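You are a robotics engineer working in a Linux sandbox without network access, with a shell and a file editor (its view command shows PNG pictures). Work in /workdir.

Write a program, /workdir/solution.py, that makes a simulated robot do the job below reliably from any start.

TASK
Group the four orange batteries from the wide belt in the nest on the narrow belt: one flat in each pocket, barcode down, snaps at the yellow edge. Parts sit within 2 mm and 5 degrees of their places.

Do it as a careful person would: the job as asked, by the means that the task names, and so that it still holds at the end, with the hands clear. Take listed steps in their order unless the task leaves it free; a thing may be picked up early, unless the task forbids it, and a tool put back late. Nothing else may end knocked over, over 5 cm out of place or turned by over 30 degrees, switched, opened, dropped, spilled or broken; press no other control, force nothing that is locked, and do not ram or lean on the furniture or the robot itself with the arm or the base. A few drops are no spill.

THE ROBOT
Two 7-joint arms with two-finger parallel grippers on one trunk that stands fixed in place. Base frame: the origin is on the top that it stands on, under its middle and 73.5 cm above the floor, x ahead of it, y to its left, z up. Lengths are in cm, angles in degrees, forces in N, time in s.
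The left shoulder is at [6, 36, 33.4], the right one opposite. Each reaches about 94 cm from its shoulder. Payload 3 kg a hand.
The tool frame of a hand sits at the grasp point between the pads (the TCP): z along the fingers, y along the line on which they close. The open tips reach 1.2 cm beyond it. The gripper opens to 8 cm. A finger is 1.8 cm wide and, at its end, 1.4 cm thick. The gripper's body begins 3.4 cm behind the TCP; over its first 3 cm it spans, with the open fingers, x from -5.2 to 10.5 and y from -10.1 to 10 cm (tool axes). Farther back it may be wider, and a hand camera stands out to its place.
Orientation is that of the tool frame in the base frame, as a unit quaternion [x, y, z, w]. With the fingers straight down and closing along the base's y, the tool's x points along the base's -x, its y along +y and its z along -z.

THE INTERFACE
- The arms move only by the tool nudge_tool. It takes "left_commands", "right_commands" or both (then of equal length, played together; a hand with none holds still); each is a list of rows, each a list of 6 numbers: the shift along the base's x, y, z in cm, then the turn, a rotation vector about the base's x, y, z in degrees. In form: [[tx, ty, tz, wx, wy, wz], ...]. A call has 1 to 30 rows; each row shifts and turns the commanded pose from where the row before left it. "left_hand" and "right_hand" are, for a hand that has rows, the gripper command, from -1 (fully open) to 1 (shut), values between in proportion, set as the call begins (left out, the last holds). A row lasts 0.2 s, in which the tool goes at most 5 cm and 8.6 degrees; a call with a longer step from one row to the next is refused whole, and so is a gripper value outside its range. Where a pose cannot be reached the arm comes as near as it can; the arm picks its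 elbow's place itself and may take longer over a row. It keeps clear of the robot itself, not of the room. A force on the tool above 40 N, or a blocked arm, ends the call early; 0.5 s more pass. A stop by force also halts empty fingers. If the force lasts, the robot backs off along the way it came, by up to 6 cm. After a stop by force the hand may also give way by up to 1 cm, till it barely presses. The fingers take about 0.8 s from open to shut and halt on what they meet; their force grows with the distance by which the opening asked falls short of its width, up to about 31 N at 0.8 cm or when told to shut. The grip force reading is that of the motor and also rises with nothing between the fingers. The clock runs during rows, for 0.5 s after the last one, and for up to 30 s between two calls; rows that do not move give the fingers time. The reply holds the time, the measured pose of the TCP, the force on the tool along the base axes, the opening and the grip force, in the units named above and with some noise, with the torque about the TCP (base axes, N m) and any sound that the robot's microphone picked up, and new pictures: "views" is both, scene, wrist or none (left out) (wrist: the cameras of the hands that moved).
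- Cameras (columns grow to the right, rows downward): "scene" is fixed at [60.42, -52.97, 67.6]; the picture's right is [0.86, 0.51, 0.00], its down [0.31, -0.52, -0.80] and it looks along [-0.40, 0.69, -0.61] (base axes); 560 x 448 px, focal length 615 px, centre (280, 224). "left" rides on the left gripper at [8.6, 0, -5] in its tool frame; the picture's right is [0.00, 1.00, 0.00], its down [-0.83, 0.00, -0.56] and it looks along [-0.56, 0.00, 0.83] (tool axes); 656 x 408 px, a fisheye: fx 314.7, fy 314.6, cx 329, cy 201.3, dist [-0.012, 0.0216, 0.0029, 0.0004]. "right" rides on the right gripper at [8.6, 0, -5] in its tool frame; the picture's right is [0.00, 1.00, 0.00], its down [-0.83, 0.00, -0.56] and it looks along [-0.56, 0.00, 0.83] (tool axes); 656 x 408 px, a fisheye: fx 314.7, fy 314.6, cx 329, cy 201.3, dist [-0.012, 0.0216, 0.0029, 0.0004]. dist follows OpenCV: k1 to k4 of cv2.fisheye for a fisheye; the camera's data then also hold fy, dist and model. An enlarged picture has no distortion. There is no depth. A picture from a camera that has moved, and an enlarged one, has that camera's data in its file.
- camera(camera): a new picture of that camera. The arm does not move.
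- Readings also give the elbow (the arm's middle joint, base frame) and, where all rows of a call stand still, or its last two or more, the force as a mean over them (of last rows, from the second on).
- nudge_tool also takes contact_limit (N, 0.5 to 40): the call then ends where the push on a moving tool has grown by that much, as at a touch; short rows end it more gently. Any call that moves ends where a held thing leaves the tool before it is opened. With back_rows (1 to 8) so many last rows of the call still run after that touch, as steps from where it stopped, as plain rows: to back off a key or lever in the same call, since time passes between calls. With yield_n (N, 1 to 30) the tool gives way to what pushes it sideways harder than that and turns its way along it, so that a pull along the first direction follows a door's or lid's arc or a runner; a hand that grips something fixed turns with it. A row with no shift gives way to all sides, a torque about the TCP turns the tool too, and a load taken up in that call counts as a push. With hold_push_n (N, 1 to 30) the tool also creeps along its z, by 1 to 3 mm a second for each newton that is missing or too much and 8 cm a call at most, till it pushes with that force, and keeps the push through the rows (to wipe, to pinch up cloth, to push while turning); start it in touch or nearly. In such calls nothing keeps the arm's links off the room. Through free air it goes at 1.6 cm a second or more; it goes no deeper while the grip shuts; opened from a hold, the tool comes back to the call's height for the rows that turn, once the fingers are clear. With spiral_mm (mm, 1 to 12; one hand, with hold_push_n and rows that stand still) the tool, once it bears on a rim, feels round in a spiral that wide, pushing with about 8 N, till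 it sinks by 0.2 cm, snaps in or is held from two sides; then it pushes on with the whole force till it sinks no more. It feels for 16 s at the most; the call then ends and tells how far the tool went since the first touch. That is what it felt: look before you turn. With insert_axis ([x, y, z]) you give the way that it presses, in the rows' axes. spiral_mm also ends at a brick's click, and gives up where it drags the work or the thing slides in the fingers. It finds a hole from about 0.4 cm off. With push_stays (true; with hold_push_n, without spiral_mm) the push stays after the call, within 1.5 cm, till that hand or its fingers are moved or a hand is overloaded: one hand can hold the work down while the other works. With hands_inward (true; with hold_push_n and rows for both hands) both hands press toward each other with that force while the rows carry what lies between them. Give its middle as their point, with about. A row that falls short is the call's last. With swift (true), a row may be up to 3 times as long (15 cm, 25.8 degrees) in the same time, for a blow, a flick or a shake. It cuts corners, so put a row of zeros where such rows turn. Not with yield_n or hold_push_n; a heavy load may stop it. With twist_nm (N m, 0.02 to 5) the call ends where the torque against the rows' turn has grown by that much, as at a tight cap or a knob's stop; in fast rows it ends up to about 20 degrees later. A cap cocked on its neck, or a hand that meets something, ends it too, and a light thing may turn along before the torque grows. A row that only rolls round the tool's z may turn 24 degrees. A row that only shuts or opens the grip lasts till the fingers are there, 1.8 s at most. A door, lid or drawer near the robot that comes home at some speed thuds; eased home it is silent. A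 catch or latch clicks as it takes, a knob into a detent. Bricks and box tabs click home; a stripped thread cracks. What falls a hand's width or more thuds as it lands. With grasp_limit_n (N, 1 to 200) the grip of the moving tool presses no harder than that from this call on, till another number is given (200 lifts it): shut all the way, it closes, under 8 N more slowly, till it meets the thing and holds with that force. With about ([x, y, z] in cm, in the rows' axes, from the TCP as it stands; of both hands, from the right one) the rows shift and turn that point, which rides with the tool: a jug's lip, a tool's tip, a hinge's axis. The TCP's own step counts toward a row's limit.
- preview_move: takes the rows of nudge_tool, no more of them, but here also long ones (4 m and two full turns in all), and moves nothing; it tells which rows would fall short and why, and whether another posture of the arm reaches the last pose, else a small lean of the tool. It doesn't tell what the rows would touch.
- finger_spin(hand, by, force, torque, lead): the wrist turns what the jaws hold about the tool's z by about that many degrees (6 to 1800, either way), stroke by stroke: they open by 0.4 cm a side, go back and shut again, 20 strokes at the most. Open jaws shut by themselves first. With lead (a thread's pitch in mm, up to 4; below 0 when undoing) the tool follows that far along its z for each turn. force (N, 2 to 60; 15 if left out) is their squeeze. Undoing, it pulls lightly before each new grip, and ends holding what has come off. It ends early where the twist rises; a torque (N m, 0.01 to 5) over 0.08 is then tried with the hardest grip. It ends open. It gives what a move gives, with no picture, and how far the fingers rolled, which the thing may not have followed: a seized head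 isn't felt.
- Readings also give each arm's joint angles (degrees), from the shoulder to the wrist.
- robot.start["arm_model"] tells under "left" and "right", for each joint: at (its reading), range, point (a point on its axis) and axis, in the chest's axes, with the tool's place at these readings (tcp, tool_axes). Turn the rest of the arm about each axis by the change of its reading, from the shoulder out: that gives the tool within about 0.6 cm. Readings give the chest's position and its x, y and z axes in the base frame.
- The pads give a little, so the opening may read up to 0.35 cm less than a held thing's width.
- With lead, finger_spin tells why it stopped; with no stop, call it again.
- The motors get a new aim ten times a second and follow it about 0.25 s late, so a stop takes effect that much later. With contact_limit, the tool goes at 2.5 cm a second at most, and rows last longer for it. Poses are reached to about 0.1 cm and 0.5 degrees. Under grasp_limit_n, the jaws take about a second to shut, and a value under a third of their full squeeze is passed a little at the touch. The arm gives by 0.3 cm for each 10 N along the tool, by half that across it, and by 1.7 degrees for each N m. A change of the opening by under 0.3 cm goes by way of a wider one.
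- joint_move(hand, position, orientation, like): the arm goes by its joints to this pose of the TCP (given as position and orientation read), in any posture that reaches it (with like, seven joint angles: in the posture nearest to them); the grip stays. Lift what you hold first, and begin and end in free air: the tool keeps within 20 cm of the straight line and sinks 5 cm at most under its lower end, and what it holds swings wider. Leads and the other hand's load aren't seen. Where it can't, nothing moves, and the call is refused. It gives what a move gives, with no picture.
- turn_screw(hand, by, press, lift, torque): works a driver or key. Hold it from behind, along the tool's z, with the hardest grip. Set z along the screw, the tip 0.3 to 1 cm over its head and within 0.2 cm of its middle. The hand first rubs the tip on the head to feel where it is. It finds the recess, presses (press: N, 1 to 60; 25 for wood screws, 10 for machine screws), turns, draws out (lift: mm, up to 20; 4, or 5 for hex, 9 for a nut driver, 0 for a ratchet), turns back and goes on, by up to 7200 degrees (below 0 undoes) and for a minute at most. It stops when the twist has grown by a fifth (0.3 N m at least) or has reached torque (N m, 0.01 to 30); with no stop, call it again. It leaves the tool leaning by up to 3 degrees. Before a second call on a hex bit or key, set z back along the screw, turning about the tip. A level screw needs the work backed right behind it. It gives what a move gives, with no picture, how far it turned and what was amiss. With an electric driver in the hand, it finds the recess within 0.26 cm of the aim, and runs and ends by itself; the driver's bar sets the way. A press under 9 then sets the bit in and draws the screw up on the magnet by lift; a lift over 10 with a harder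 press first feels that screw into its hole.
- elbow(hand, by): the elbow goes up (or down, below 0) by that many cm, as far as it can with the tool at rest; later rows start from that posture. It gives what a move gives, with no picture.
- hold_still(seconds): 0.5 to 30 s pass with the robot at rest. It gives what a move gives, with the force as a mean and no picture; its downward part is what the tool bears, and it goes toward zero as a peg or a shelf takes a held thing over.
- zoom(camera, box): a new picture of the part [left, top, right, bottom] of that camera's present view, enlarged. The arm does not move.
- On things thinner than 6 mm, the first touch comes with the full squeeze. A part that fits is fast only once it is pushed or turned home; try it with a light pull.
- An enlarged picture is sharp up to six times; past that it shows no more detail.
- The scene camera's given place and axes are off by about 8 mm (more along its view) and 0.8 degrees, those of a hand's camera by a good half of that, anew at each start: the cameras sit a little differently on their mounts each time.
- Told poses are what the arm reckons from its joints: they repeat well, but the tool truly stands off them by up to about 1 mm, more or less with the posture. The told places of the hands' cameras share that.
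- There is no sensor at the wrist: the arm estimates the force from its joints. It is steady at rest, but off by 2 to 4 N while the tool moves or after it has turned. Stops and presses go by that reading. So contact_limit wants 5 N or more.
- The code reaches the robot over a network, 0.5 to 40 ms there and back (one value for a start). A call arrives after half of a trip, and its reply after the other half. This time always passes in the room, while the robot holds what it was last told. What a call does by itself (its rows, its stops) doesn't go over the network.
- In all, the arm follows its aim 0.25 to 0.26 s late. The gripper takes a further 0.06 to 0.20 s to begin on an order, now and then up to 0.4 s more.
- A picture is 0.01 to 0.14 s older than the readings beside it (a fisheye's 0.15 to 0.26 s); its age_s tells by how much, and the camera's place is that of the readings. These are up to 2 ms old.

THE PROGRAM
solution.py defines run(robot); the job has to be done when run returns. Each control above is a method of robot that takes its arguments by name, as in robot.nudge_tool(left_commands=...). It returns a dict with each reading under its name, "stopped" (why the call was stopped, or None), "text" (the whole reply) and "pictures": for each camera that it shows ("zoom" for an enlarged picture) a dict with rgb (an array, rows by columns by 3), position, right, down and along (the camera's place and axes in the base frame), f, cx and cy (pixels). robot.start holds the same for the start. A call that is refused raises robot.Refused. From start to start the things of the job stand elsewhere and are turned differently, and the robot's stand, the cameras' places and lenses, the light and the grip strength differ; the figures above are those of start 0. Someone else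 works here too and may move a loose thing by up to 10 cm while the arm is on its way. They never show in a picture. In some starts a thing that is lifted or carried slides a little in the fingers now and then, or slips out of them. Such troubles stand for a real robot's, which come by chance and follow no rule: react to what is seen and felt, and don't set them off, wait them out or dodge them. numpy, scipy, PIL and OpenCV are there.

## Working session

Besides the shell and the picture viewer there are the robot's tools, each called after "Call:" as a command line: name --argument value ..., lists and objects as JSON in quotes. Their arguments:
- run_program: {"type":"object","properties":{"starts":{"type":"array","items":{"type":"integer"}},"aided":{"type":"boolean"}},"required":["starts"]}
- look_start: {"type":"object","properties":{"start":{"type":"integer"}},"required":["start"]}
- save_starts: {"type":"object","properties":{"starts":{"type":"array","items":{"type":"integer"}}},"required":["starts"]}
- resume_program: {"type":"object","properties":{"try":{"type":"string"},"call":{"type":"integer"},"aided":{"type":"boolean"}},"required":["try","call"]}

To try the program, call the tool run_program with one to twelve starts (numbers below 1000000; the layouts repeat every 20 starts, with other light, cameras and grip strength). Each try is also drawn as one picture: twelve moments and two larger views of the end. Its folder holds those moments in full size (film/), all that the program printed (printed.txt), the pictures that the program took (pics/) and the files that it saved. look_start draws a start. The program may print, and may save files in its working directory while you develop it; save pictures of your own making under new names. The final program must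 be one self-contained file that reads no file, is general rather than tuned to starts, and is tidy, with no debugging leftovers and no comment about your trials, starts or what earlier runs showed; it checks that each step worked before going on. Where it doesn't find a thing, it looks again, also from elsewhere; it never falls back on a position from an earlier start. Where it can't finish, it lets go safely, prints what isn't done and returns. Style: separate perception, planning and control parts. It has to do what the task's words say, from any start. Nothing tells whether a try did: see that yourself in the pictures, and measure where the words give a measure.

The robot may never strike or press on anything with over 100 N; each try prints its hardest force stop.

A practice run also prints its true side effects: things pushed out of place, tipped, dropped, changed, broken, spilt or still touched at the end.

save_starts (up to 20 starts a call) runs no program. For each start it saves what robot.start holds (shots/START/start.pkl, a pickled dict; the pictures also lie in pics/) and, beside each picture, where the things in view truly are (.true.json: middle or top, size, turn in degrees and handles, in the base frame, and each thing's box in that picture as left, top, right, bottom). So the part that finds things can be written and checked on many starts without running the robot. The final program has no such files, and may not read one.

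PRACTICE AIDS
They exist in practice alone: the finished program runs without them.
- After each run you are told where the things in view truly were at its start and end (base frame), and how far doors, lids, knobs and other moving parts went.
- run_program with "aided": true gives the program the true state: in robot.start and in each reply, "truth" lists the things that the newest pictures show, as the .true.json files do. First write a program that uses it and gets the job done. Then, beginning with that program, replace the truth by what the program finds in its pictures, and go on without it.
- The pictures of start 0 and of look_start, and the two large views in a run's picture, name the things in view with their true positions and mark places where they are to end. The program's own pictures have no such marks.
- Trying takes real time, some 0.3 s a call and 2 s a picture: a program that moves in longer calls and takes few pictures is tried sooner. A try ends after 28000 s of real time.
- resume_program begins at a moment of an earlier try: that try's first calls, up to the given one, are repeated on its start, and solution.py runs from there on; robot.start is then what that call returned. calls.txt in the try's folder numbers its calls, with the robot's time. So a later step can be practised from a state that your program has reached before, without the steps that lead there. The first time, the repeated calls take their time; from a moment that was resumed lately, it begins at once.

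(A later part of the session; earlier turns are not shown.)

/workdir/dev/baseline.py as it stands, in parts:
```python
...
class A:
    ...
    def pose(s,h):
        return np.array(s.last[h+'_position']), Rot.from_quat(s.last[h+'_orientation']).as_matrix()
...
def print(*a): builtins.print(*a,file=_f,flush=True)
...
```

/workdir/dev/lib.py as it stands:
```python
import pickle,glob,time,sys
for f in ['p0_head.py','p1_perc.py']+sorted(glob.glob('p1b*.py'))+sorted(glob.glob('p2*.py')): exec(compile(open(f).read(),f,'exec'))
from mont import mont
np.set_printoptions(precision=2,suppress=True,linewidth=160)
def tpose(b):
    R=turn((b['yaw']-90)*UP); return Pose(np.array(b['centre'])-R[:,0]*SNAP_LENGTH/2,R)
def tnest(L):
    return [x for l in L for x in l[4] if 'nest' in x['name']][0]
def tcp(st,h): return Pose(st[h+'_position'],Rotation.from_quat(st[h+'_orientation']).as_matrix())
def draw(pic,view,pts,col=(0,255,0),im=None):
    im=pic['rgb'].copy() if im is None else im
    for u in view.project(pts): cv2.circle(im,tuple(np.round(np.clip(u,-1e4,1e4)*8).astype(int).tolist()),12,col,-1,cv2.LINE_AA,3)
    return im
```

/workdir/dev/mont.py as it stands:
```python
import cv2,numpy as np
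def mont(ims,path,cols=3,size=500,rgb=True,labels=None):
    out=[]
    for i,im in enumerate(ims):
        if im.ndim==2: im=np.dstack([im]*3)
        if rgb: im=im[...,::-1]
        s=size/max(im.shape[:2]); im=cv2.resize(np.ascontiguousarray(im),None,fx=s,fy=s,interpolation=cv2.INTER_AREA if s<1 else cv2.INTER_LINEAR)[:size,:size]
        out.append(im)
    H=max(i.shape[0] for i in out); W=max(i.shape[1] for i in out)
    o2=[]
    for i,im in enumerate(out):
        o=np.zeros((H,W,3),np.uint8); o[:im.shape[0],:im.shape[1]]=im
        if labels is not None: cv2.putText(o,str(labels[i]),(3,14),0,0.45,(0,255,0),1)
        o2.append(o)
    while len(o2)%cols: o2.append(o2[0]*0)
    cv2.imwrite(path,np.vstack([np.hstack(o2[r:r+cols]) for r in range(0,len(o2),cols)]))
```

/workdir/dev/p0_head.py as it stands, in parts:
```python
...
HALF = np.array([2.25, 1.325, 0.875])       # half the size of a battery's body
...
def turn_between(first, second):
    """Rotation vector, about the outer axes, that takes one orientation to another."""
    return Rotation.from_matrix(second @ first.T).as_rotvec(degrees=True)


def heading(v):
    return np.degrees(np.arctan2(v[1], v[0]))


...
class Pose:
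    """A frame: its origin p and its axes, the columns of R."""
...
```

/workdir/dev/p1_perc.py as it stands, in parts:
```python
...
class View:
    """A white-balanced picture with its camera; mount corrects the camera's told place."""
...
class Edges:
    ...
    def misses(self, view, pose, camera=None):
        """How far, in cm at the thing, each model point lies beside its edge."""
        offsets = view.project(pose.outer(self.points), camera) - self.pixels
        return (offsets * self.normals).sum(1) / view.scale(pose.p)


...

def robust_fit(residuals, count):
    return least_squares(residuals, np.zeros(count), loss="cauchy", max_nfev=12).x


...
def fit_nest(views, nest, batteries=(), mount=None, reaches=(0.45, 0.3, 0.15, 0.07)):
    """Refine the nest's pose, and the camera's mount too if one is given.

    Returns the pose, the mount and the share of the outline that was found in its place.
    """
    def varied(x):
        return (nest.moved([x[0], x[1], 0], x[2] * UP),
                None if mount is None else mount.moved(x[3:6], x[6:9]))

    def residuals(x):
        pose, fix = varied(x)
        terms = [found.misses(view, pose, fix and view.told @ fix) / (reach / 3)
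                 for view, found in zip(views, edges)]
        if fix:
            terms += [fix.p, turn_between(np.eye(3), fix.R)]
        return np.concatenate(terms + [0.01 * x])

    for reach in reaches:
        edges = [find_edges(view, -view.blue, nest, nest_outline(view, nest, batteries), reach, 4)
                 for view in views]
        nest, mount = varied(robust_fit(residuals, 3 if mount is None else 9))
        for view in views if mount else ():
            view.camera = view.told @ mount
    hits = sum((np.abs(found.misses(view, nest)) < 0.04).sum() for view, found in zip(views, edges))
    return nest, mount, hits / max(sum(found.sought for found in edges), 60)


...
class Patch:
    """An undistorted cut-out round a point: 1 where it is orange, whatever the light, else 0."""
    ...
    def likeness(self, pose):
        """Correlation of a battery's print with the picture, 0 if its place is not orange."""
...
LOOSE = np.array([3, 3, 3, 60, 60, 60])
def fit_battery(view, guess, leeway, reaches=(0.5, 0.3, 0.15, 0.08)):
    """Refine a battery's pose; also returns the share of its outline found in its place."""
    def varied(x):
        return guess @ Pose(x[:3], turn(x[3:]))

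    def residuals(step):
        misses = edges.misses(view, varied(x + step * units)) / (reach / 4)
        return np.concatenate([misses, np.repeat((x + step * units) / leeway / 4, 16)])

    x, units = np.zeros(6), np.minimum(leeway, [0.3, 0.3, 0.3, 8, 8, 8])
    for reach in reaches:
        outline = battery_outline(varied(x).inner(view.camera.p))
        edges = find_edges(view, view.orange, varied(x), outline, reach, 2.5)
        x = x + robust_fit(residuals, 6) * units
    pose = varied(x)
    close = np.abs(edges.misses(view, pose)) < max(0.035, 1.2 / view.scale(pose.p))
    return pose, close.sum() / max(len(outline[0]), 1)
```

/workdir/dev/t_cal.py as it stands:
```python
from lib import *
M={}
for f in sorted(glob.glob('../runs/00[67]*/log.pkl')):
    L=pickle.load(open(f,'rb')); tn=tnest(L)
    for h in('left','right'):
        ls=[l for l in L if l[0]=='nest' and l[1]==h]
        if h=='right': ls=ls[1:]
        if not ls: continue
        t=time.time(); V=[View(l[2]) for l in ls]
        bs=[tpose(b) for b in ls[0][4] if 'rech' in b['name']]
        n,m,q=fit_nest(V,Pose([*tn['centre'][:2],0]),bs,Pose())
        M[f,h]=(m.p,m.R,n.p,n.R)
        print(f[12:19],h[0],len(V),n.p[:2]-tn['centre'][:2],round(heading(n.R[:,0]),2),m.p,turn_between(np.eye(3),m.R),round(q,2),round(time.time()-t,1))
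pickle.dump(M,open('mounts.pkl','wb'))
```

View /tmp/m.png

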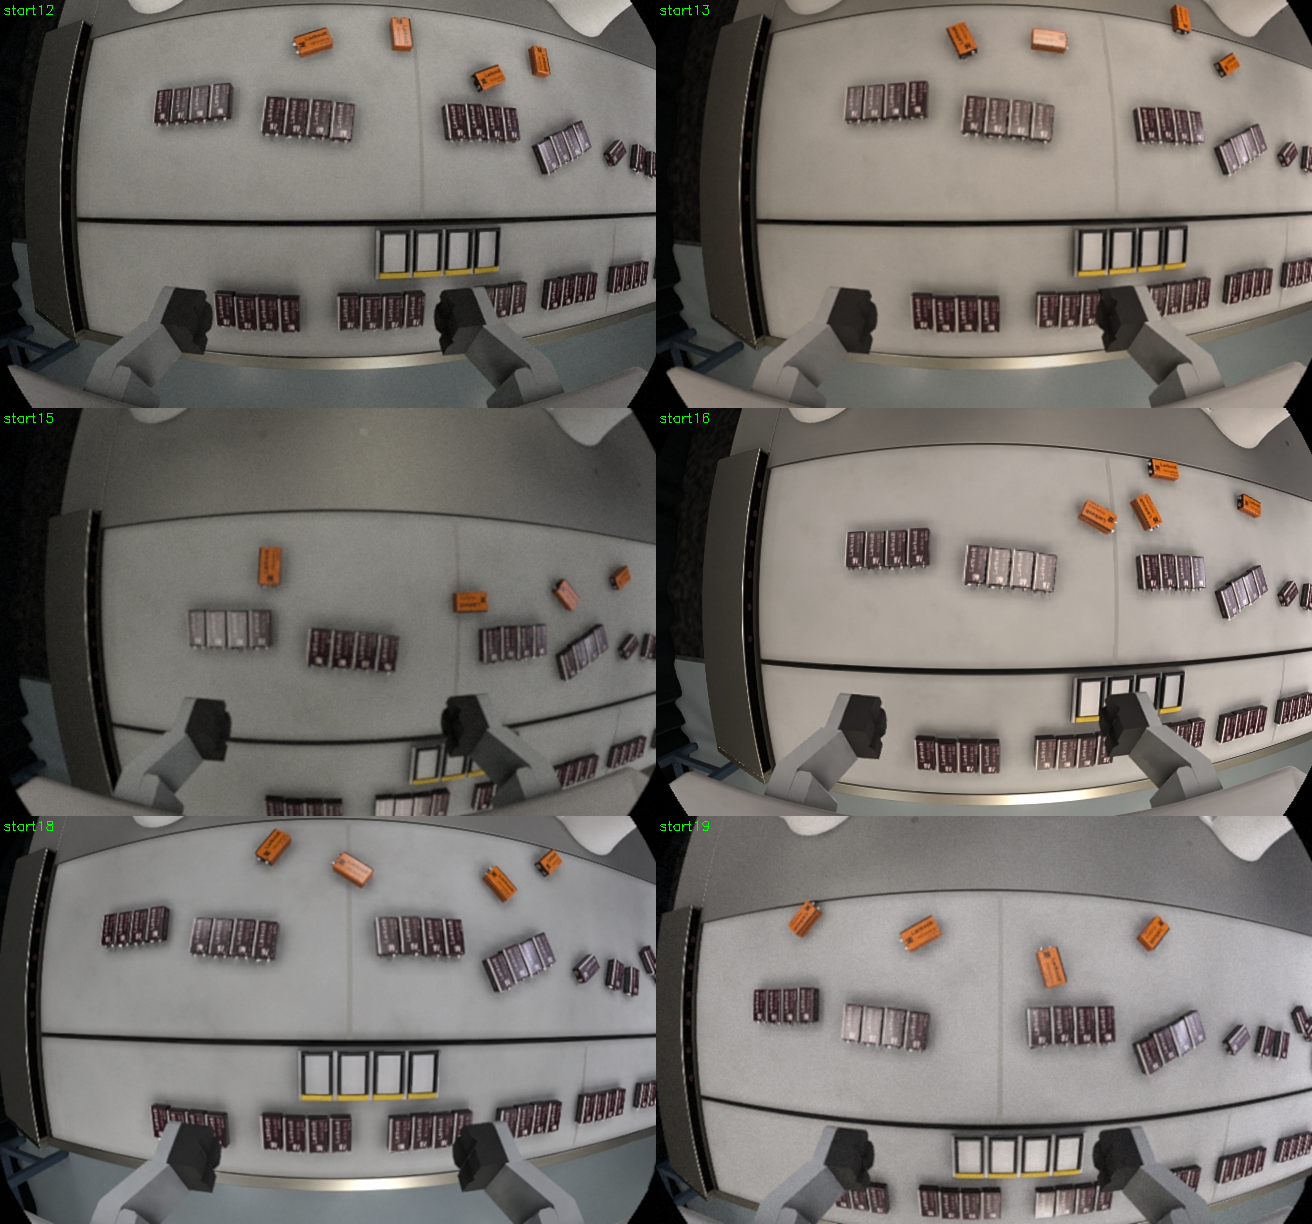

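View /tmp/m2.png

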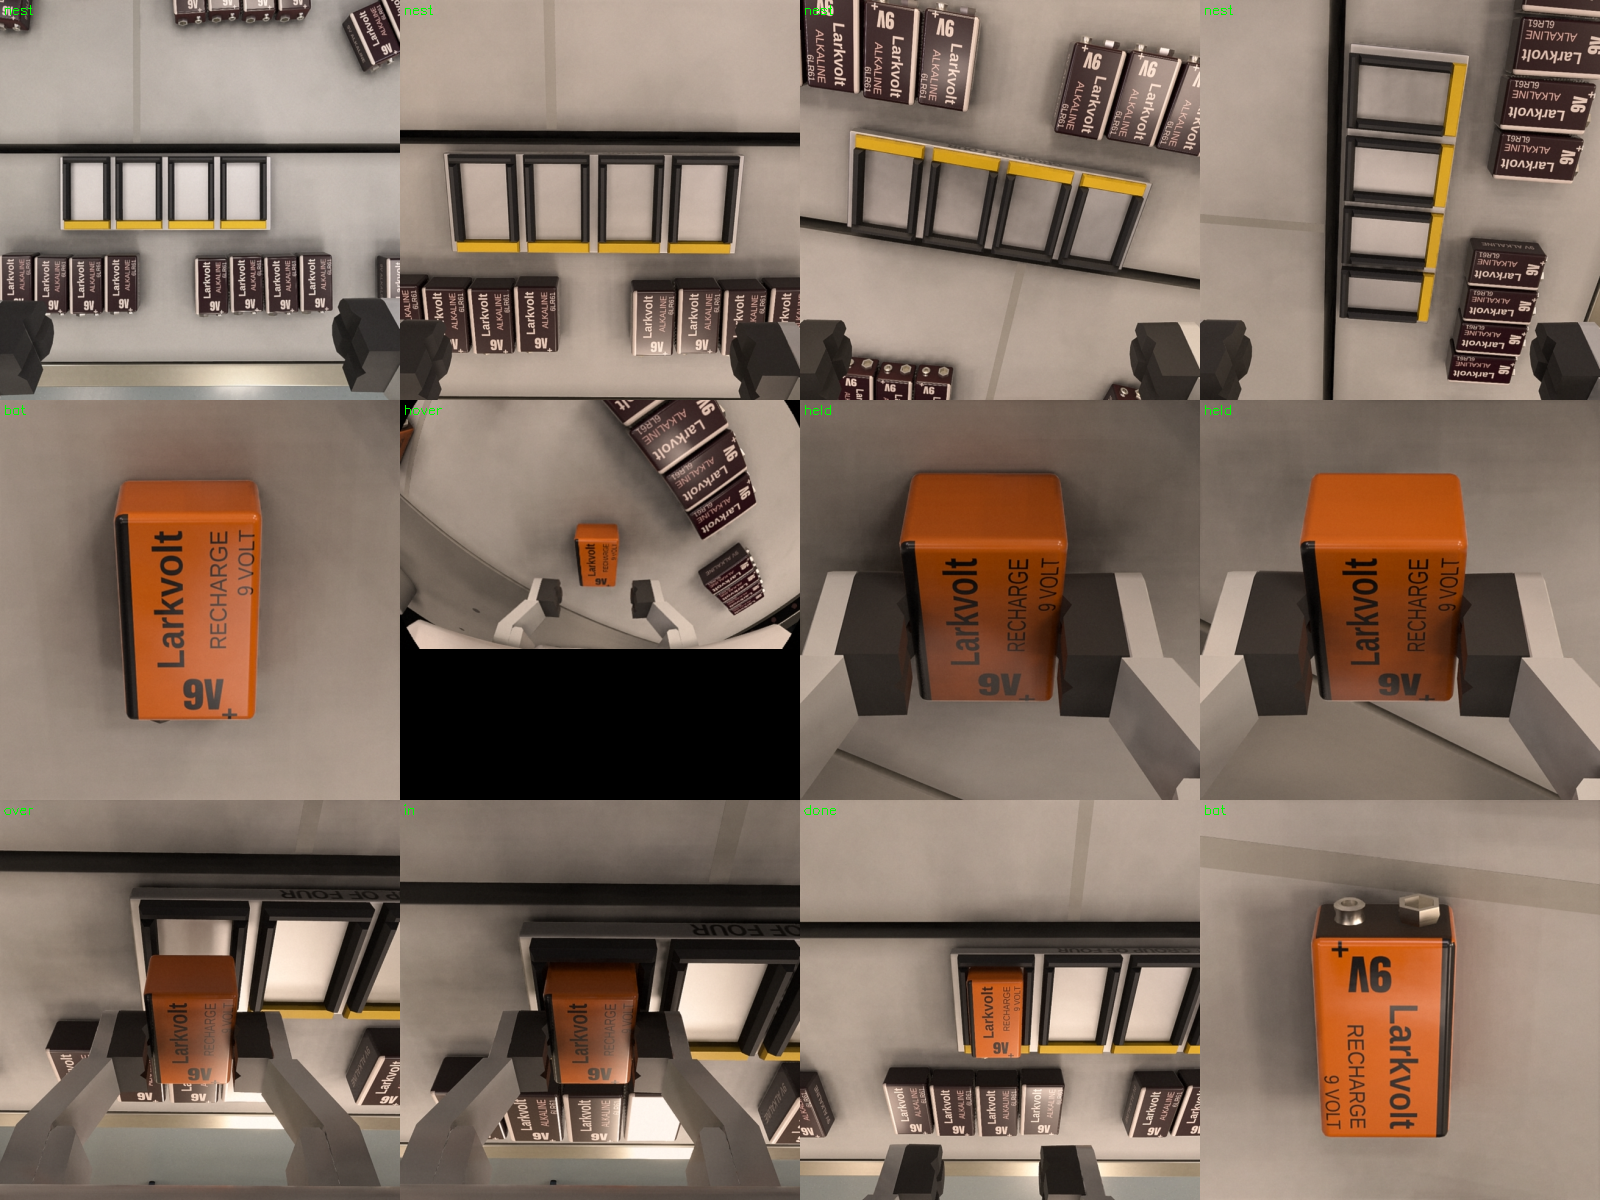

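```bash
cd /workdir/dev; python - <<'E'
s=open('p1_perc.py').read()
s=s.replace('''def robust_fit(residuals, count):
    return least_squares(residuals, np.zeros(count), loss="cauchy", max_nfev=12).x
''','''def tamed(misses, reach):
    """Residuals for least squares in which wrongly matched edges count little."""
    return np.sign(misses) * np.sqrt(np.log1p((3 * misses / reach) ** 2))


def best_fit(residuals, count):
    return least_squares(residuals, np.zeros(count), max_nfev=12, ftol=1e-4).x
''')
s=s.replace('''        terms = [found.misses(view, pose, fix and view.told @ fix) / (reach / 3)
                 for view, found in zip(views, edges)]
        if fix:
            terms += [fix.p, turn_between(np.eye(3), fix.R)]
        return np.concatenate(terms + [0.01 * x])
''','''        terms = [tamed(found.misses(view, pose, fix and view.told @ fix), reach)
                 for view, found in zip(views, edges)]
        if fix:
            terms += [3 * fix.p, 3 * turn_between(np.eye(3), fix.R)]
        return np.concatenate(terms + [0.1 * x] + [[YAWW * heading(pose.R[:, 0])]])
''').replace("nest, mount = varied(robust_fit(","nest, mount = varied(best_fit(")
s=s.replace('''        misses = edges.misses(view, varied(x + step * units)) / (reach / 4)
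        return np.concatenate([misses, np.repeat((x + step * units) / leeway / 4, 16)])
''','''        misses = edges.misses(view, varied(x + step * units))
        return np.concatenate([tamed(misses, reach), (x + step * units) / leeway])
''').replace("robust_fit(residuals, 6)","best_fit(residuals, 6)")
s+="\nYAWW=0\n"
open('p1_perc.py','w').write(s)
E
sed -i 's/^from lib import \*/from lib import *\nimport lib; lib.YAWW=300/' t_cal.py; python t_cal.py
```

```text
start0/ l 3 [-0.07  0.16] -0.0 [ 0.12 -0.26 -0.79] [-0.45 -0.33 -0.53] 0.91 0.1
start0/ r 3 [0.01 0.02] 0.0 [-0.03  0.01 -0.25] [-0.04 -0.02 -0.01] 0.96 0.1
start1/ l 3 [ 0.05 -0.06] -0.0 [-0.4   0.6   0.43] [ 0.58 -0.39 -0.35] 0.74 0.1
start1/ r 3 [-0.04 -0.05] 0.0 [ 0.33 -0.09 -0.07] [-0.12 -0.09 -0.19] 0.75 0.1
start12 l 3 [ 0.07 -0.05] 0.0 [ 0.06 -0.04  1.57] [-0.46 -0.14  0.05] 0.95 0.1
start12 r 3 [-0.01 -0.  ] 0.0 [ 0.24  0.13 -0.02] [0.02 0.05 0.2 ] 0.84 0.1
start13 l 3 [ 0.04 -0.05] -0.0 [0.11 0.14 1.45] [0.45 0.1  0.37] 0.81 0.1
start13 r 3 [-0.08 -0.03] 0.0 [-0.01  0.07 -0.17] [-0.08 -0.06  0.49] 0.81 0.1
start15 l 3 [ 0.03 -0.01] 0.0 [ 0.37 -0.1   0.53] [-0.28 -0.3   0.23] 0.88 0.1
start16 r 3 [0.   0.11] -0.0 [-0.25  0.18 -0.52] [ 0.53  0.05 -0.03] 0.8 0.1
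start18 l 3 [-0.05  0.06] 0.0 [ 0.13 -0.28  0.52] [-0.03 -0.29 -0.42] 0.88 0.1
start18 r 3 [0.01 0.02] 0.0 [-0.14 -0.1   0.63] [ 0.7  -0.59 -0.11] 0.86 0.1
start19 l 3 [0.12 0.06] 0.0 [-0.26 -0.44 -0.77] [-0.38  0.35  0.24] 0.83 0.1
start19 r 3 [-0.01  0.04] -0.0 [ 0.06 -0.25  0.22] [0.24 0.33 0.  ] 0.7 0.1
start3/ l 3 [-0.01  0.06] 0.0 [-0.07  0.18  0.05] [-0.34 -0.22 -0.07] 0.81 0.1
start3/ r 3 [0.02 0.07] -0.0 [-0.06  0.03  0.5 ] [ 0.37 -0.19  0.19] 0.94 0.1
start4/ l 3 [-0.01 -0.03] -0.0 [ 0.34 -0.31 -0.81] [-0.16 -0.24 -0.36] 0.89 0.1
start4/ r 3 [-0.03 -0.07] 0.0 [0.16 0.23 0.21] [-0.65  0.33  0.32] 0.93 0.1
start5/ l 3 [ 0.21 -0.13] -0.0 [ 0.42 -0.59 -0.47] [-0.63 -0.09 -0.14] 0.8 0.1
start6/ l 3 [ 0.01 -0.04] -0.0 [-0.19 -0.56 -0.22] [ 0.    0.36 -0.21] 0.91 0.1
start6/ r 3 [-0.13 -0.04] 0.0 [ 0.3  -0.32  0.3 ] [ 0.04 -0.27  0.69] 0.46 0.1
start7/ l 3 [ 0.   -0.02] 0.0 [ 0.04 -0.01 -0.16] [ 0.4  -0.15  0.11] 0.95 0.1
start7/ r 3 [0.03 0.01] 0.0 [ 0.22 -0.27  0.97] [ 0.65  0.16 -0.01] 0.94 0.1
start8/ l 3 [-0.04  0.01] -0.0 [-0.33 -0.04  0.29] [-0.28  0.2  -0.35] 0.94 0.1
start8/ r 3 [0.04 0.  ] -0.0 [-0.01  0.31  0.5 ] [-0.01 -0.01 -0.18] 0.82 0.1
```

```bash
cd /workdir/dev; cat > t_fit.py <<'E'
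from lib import *
M=pickle.load(open('mounts.pkl','rb'))
rows=[]
for f in sorted(glob.glob('../runs/00[67]*/log.pkl')):
    L=pickle.load(open(f,'rb'))
    for i,l in enumerate(L):
        if not (l[0]=='bat' or (l[0]=='held' and L[i-1][0]!='held')): continue
        m=Pose(*M[f,l[1]][:2]); v=View(l[2],m); T=tcp(l[3],l[1])
        bs=[tpose(b) for b in l[4] if 'rech' in b['name']]
        if not bs: continue
        b=min(bs,key=lambda b:np.linalg.norm(b.p[:2]-T.p[:2])); b.p[2]=HALF[2]
        if np.linalg.norm(b.p[:2]-T.p[:2])>1: continue
        t=time.time(); p,q=fit_battery(v,b,LOOSE)
        d=T.R.T@(p.p-b.p); w=T.R.T@turn_between(b.R,p.R); fl=int(b.R[:,0]@T.R[:,0]>0)
        lk=Patch(v,p.p,3.2,0.1).likeness(p)
        rows.append([l[0]=='held',fl,*d,*w,q,lk])
        if '-v' in sys.argv: print(f[12:19],l[1][0],l[0],fl,d,w,round(q,2),round(lk,2),round(m.p[2],2),round(time.time()-t,2))
rows=np.array(rows)
for a in(0,1):
  for b in(0,1):
    r=rows[(rows[:,0]==a)&(rows[:,1]==b)][:,2:]; print(a,b,len(r),np.median(r,0),r.std(0),r[:,-2:].min(0))
E
python t_fit.py -v
```

```text
start0/ l bat 0 [-0.32 -0.05  0.48] [ 0.57 -5.62  0.02] 1.0 0.82 -0.79 0.02
start0/ l held 0 [-0.25 -0.01  0.24] [ 0.8  -1.58  0.4 ] 0.93 0.82 -0.79 0.02
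start0/ r bat 0 [-0.2   0.07  0.4 ] [ 0.2  -4.98  0.52] 1.0 0.79 -0.25 0.02
start0/ r held 0 [-0.21  0.04  0.18] [ 0.03 -0.45 -0.51] 0.76 0.66 -0.25 0.02
start0/ r bat 0 [-0.13  0.03  0.37] [ 0.73 -3.85  0.45] 1.0 0.81 -0.25 0.02
start0/ r held 0 [-0.19  0.03  0.18] [ 0.46 -0.33  0.41] 0.99 0.82 -0.25 0.02
start0/ r bat 0 [-0.24  0.08  0.38] [ 0.42 -3.89  0.91] 1.0 0.8 -0.25 0.02
start1/ l bat 0 [-0.06  0.02  0.36] [ 0.79 -3.92 -0.4 ] 1.0 0.8 0.43 0.02
start1/ r bat 0 [-0.12  0.01  0.44] [ 0.5  -5.1  -0.13] 1.0 0.79 -0.07 0.02
start1/ r held 0 [-0.08  0.04  0.28] [ 0.06 -1.18  0.1 ] 0.97 0.86 -0.07 0.02
start1/ l bat 0 [-0.31  0.05  0.33] [ 1.1  -3.93 -0.19] 1.0 0.9 0.43 0.02
start1/ l held 0 [-0.34  0.02  0.18] [ 0.6   0.03 -0.02] 0.98 0.84 0.43 0.02
start1/ r bat 1 [-0.2   0.01  0.49] [-0.25 -2.76  0.07] 1.0 0.95 -0.07 0.01
start1/ r held 1 [-0.12  0.03  0.3 ] [-0.3  -1.39 -0.13] 0.95 0.76 -0.07 0.02
start12 l bat 0 [-0.27 -0.05  0.34] [ 0.95 -4.04  0.55] 1.0 0.85 1.57 0.02
start12 l held 0 [-0.28  0.07  0.18] [ 0.38 -0.69  0.11] 0.9 0.83 1.57 0.02
start12 l bat 0 [-0.11 -0.11  0.36] [ 0.71 -4.34 -0.03] 1.0 0.84 1.57 0.02
start12 l held 0 [-0.17  0.02  0.19] [ 0.83 -0.68  0.12] 1.0 0.84 1.57 0.02
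start12 r bat 1 [-0.2   0.12  0.48] [-0.21 -2.62  0.27] 1.0 0.93 -0.02 0.02
start12 r held 1 [-0.26  0.01  0.22] [-0.13 -1.26  0.26] 0.91 0.9 -0.02 0.02
start12 r bat 0 [-0.29  0.01  0.37] [ 0.85 -5.13  0.53] 1.0 0.83 -0.02 0.02
start12 r held 0 [-0.29  0.09  0.19] [ 0.63 -0.84  0.2 ] 0.96 0.84 -0.02 0.02
start13 l bat 0 [-0.08 -0.03  0.39] [ 0.77 -4.54  0.31] 1.0 0.73 1.45 0.02
start13 l held 0 [-0.14 -0.12  0.2 ] [ 0.82 -0.97  0.26] 0.9 0.79 1.45 0.02
start13 l bat 1 [-0.31  0.    0.49] [-0.07 -2.96  0.46] 1.0 0.93 1.45 0.01
start13 l held 1 [-0.32  0.01  0.24] [-0.66 -0.62 -0.32] 0.77 0.79 1.45 0.02
start15 l bat 0 [-0.17  0.02  0.38] [ 0.58 -4.34 -0.01] 1.0 0.8 0.53 0.02
start15 l held 0 [-0.19  0.17  0.21] [ 0.29 -0.68 -0.22] 0.87 0.77 0.53 0.02
start15 l bat 1 [-0.24 -0.    0.51] [-0.02 -2.71 -0.54] 1.0 0.91 0.53 0.01
start15 l held 1 [-0.25  0.08  0.23] [-0.32 -0.61 -0.27] 0.95 0.86 0.53 0.02
start15 l bat 0 [-0.13 -0.11  0.38] [ 0.91 -4.78 -0.19] 1.0 0.76 0.53 0.02
start15 l held 0 [-0.18  0.03  0.18] [ 0.83 -0.73  0.42] 0.96 0.89 0.53 0.02
start15 l bat 0 [-0.21 -0.02  0.34] [ 0.67 -4.66 -0.17] 1.0 0.87 0.53 0.02
start15 l held 0 [-0.21  0.06  0.14] [ 0.66 -0.6   0.  ] 0.88 0.86 0.53 0.02
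start16 r bat 0 [-0.12  0.17  0.43] [ 0.89 -4.29 -0.12] 1.0 0.8 -0.52 0.02
start16 r held 0 [-0.34  0.07  0.23] [ 0.48 -0.72 -0.17] 0.96 0.48 -0.52 0.01
start16 r bat 0 [-0.18  0.12  0.4 ] [ 1.31 -4.24  0.82] 0.99 0.81 -0.52 0.02
start16 r held 0 [-0.25  0.09  0.25] [ 0.59 -0.71 -0.22] 0.94 0.89 -0.52 0.01
start16 r bat 1 [-0.2   0.06  0.5 ] [-0.   -2.17  0.38] 1.0 0.95 -0.52 0.01
start16 r held 1 [-0.32  0.08  0.24] [ 0.08 -0.8   0.04] 0.88 0.0 -0.52 0.02
start18 l bat 0 [-0.02  0.02  0.42] [ 0.64 -4.78 -0.29] 1.0 0.74 0.52 0.02
start18 l held 0 [0.03 0.06 0.21] [ 0.33 -1.08 -0.5 ] 0.89 0.53 0.52 0.02
start18 l bat 0 [-0.15 -0.16  0.41] [ 0.77 -4.65  0.23] 0.99 0.89 0.52 0.02
start18 l held 0 [-0.11 -0.18  0.25] [ 0.83 -1.05  0.64] 0.96 0.77 0.52 0.02
start18 r bat 0 [-0.14  0.06  0.31] [ 1.06 -3.34  0.83] 1.0 0.79 0.63 0.02
start18 r held 0 [-0.29  0.09  0.12] [1.16 0.15 0.45] 0.96 0.83 0.63 0.02
start18 r bat 1 [-0.35 -0.01  0.41] [-0.12 -2.02  0.03] 1.0 0.95 0.63 0.01
start18 r held 1 [-0.38 -0.    0.15] [-0.   -0.22  0.09] 0.88 0.69 0.63 0.02
start19 l bat 0 [-0.27  0.17  0.42] [ 0.7  -4.26 -0.18] 1.0 0.86 -0.77 0.01
start19 l held 0 [-0.25  0.14  0.22] [ 0.13 -0.79 -0.37] 0.89 0.72 -0.77 0.02
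start19 l bat 0 [-0.14 -0.01  0.45] [ 0.62 -4.64  0.12] 1.0 0.82 -0.77 0.02
start19 l held 0 [-0.09 -0.03  0.21] [ 0.44 -1.04  0.07] 0.91 0.81 -0.77 0.02
start19 r bat 0 [-0.72  0.03  0.29] [ 0.62 -4.38  0.38] 1.0 0.87 0.22 0.02
start19 r held 0 [-0.78  0.07  0.11] [ 0.8  -0.66  0.53] 0.94 0.67 0.22 0.02
start3/ l bat 0 [-0.25 -0.05  0.37] [ 0.54 -5.27  0.18] 1.0 0.74 0.05 0.02
start3/ l held 0 [-0.25 -0.09  0.19] [ 0.25 -1.05  0.17] 0.99 0.82 0.05 0.02
start3/ r bat 0 [-0.15  0.03  0.42] [ 0.81 -4.74  0.66] 1.0 0.8 0.5 0.02
start3/ r held 0 [-0.17 -0.05  0.22] [ 0.49 -0.92  0.41] 0.92 0.83 0.5 0.02
start3/ r bat 0 [-0.15  0.05  0.43] [ 0.95 -4.38  0.15] 0.99 0.86 0.5 0.02
start3/ r held 0 [-0.14  0.    0.21] [ 0.56 -0.82  0.24] 1.0 0.71 0.5 0.02
start4/ l bat 0 [-0.18  0.08  0.44] [ 0.62 -4.96 -0.49] 1.0 0.82 -0.81 0.02
start4/ l held 0 [-0.2   0.03  0.26] [ 0.53 -1.18  0.2 ] 0.93 0.82 -0.81 0.02
start4/ l bat 1 [-0.37 -0.09  0.61] [ 0.37 -3.34  0.05] 1.0 0.95 -0.81 0.01
start4/ l held 1 [-0.26  0.06  0.29] [-0.83 -1.43  0.03] 0.93 0.86 -0.81 0.02
start4/ l bat 0 [-0.21 -0.01  0.45] [ 0.77 -4.92  0.59] 1.0 0.78 -0.81 0.02
start4/ l held 0 [-0.16  0.01  0.26] [ 0.4  -1.35  0.51] 0.96 0.73 -0.81 0.02
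start4/ r bat 1 [-0.16  0.05  0.55] [-0.36 -3.21  0.25] 1.0 0.78 0.21 0.01
start4/ r held 1 [-0.15  0.05  0.29] [-0.28 -1.79  0.05] 0.86 0.17 0.21 0.02
start5/ l bat 0 [-0.38  0.11  0.44] [ 0.72 -5.14 -0.09] 1.0 0.86 -0.47 0.02
start5/ l held 0 [-0.3   0.17  0.22] [-0.02 -1.57 -0.02] 0.9 0.83 -0.47 0.02
start5/ l bat 0 [-0.41  0.07  0.43] [ 0.63 -5.36  0.01] 1.0 0.83 -0.47 0.02
start5/ l held 0 [-0.32  0.1   0.19] [ 0.77 -1.61  0.25] 0.97 0.85 -0.47 0.02
start5/ l bat 1 [-0.55  0.13  0.53] [ 0.19 -3.23  0.12] 1.0 0.91 -0.47 0.01
start5/ l held 1 [-0.42  0.13  0.26] [-0.11 -1.82  0.16] 0.91 0.88 -0.47 0.02
start5/ l bat 0 [-0.42  0.09  0.42] [ 0.66 -5.7   0.05] 1.0 0.52 -0.47 0.02
start5/ l held 0 [-0.4   0.07  0.2 ] [ 0.15 -1.59  0.06] 0.87 0.92 -0.47 0.02
start6/ l bat 0 [-0.34  0.02  0.54] [ 0.66 -4.31  0.34] 1.0 0.8 -0.22 0.02
start6/ l bat 0 [-0.27 -0.04  0.51] [ 0.82 -3.99  0.51] 1.0 0.8 -0.22 0.02
start6/ l held 0 [-0.22  0.05  0.22] [ 0.7  -0.85  0.29] 0.83 0.75 -0.22 0.02
start6/ r bat 1 [ 3.99 -0.27 -5.84] [-1.87 28.72 -1.49] 0.33 0.0 0.3 0.03
start6/ r held 1 [ 4.27 -0.41 -2.94] [-0.69  7.32 -1.36] 0.3 0.0 0.3 0.02
start6/ r bat 0 [ 1.95 -0.18 -3.44] [-1.58 32.65 -1.57] 0.32 0.0 0.3 0.02
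start6/ r held 0 [ 2.44 -0.1  -0.71] [ 1.91 48.48  0.51] 0.27 0.0 0.3 0.02
start6/ r bat 0 [ 2.05 -0.26 -3.61] [-1.65 33.55 -0.9 ] 0.34 0.0 0.3 0.02
start6/ r held 0 [ 2.78 -0.33 -1.99] [-2.08 23.68 -3.36] 0.31 0.0 0.3 0.02
start7/ l bat 0 [-0.08 -0.03  0.41] [ 0.68 -5.25  0.07] 1.0 0.79 -0.16 0.02
start7/ l held 0 [-0.25  0.03  0.21] [-0.03 -1.21  0.32] 0.93 0.63 -0.16 0.02
start7/ l bat 0 [-0.14 -0.04  0.4 ] [ 0.38 -5.22 -0.07] 1.0 0.79 -0.16 0.02
start7/ l held 0 [-0.18 -0.06  0.24] [ 0.09 -1.23 -0.11] 0.88 0.92 -0.16 0.02
start7/ r bat 1 [-0.23  0.06  0.49] [-0.48 -2.12  0.25] 1.0 0.95 0.97 0.02
start7/ r held 1 [-0.21 -0.02  0.19] [-0.27 -0.63  0.16] 0.93 0.65 0.97 0.02
start7/ r bat 1 [-0.2  -0.01  0.47] [-0.21 -2.3   0.49] 0.96 0.7 0.97 0.02
start7/ r held 1 [-0.23 -0.04  0.2 ] [-0.32 -0.74 -0.13] 0.88 0.89 0.97 0.02
start8/ l bat 0 [-0.14 -0.02  0.32] [ 0.98 -4.02  0.41] 1.0 0.78 0.29 0.02
start8/ l held 0 [-0.18 -0.03  0.16] [ 0.54 -0.71  0.32] 0.89 0.83 0.29 0.02
start8/ l bat 1 [-0.24 -0.    0.4 ] [ 0.25 -2.38  0.02] 1.0 0.95 0.29 0.01
start8/ l bat 1 [-0.22  0.02  0.56] [-0.21 -2.63 -0.21] 1.0 0.94 0.29 0.01
start8/ l held 1 [-0.33 -0.07  0.25] [-0.29 -1.42 -0.47] 0.89 0.82 0.29 0.02
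start8/ r bat 0 [-0.03  0.09  0.36] [ 1.03 -4.34  0.68] 1.0 0.73 0.5 0.02
start8/ r held 0 [-0.12  0.1   0.24] [ 0.45 -1.08  0.04] 0.99 0.65 0.5 0.02
start8/ l bat 0 [-0.18  0.06  0.33] [ 1.07 -4.27  0.5 ] 1.0 0.74 0.29 0.02
start8/ l held 0 [-0.19  0.02  0.2 ] [ 0.73 -0.84  0.17] 0.92 0.86 0.29 0.02
0 0 39 [-0.17  0.02  0.4   0.71 -4.38  0.12  1.    0.8 ] [0.5  0.09 0.87 0.56 8.33 0.48 0.15 0.19] [0.32 0.  ]
0 1 14 [-0.22  0.01  0.49 -0.16 -2.62  0.09  1.    0.94] [1.1  0.09 1.63 0.51 8.09 0.49 0.17 0.24] [0.33 0.  ]
1 0 36 [-0.2   0.03  0.2   0.51 -0.84  0.17  0.93  0.82] [0.66 0.1  0.39 0.56 8.97 0.64 0.15 0.2 ] [0.27 0.  ]
1 1 13 [-0.26  0.01  0.24 -0.29 -0.8   0.03  0.89  0.79] [1.21 0.13 0.85 0.26 2.28 0.41 0.17 0.33] [0.3 0. ]
```

```bash
cd /workdir/dev; cat > t0.py <<'E'
from lib import *
L=pickle.load(open('../runs/007_start6/log.pkl','rb'))
ls=[l for l in L if l[1]=='right'][1:9]
L=pickle.load(open('../runs/007_start16/log.pkl','rb'))
ls+=[l for l in L if l[0]=='held'][-2:]
L=pickle.load(open('../runs/007_start4/log.pkl','rb'))
ls+=[l for l in L if l[0]=='held'][-2:]
ims=[]
for l in ls:
    v=View(l[2]); ims+=[l[2]['rgb'],np.clip(v.orange*1.5,0,255).astype(np.uint8)]
    print(l[0],l[3]['right_position'],l[2]['position'],l[2].get('age_s'))
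mont(ims,'/tmp/m.png',6,280)
E
python t0.py
```

```text
nest [58.17, 2.04, 20.97] [53.82  2.03 29.98] 0.216
nest [64.8, 4.49, 14.51] [58.4   4.47 22.2 ] 0.226
nest [65.17, 4.25, 14.44] [72.69  2.9  20.98] 0.217
nest [63.7, 2.99, 14.43] [63.02 -4.67 20.9 ] 0.195
bat [41.18, -3.25, 11.01] [ 42.67 -11.77  16.12] 0.204
hover [41.27, -3.13, 4.51] [ 42.75 -11.63   9.62] 0.216
held [41.16, -3.01, 2.07] [ 42.63 -11.52   7.16] 0.201
held [41.09, -3.07, 5.04] [ 42.53 -11.56  10.11] 0.213
held [21.91, 15.74, 2.02] [21.87  7.13  7.1 ] 0.173
held [21.91, 15.76, 5.05] [21.93  7.16 10.14] 0.171
held [26.1, 17.84, 2.07] [25.3   9.25  7.18] 0.218
held [26.12, 17.71, 5.01] [25.41  9.11 10.11] 0.237
```

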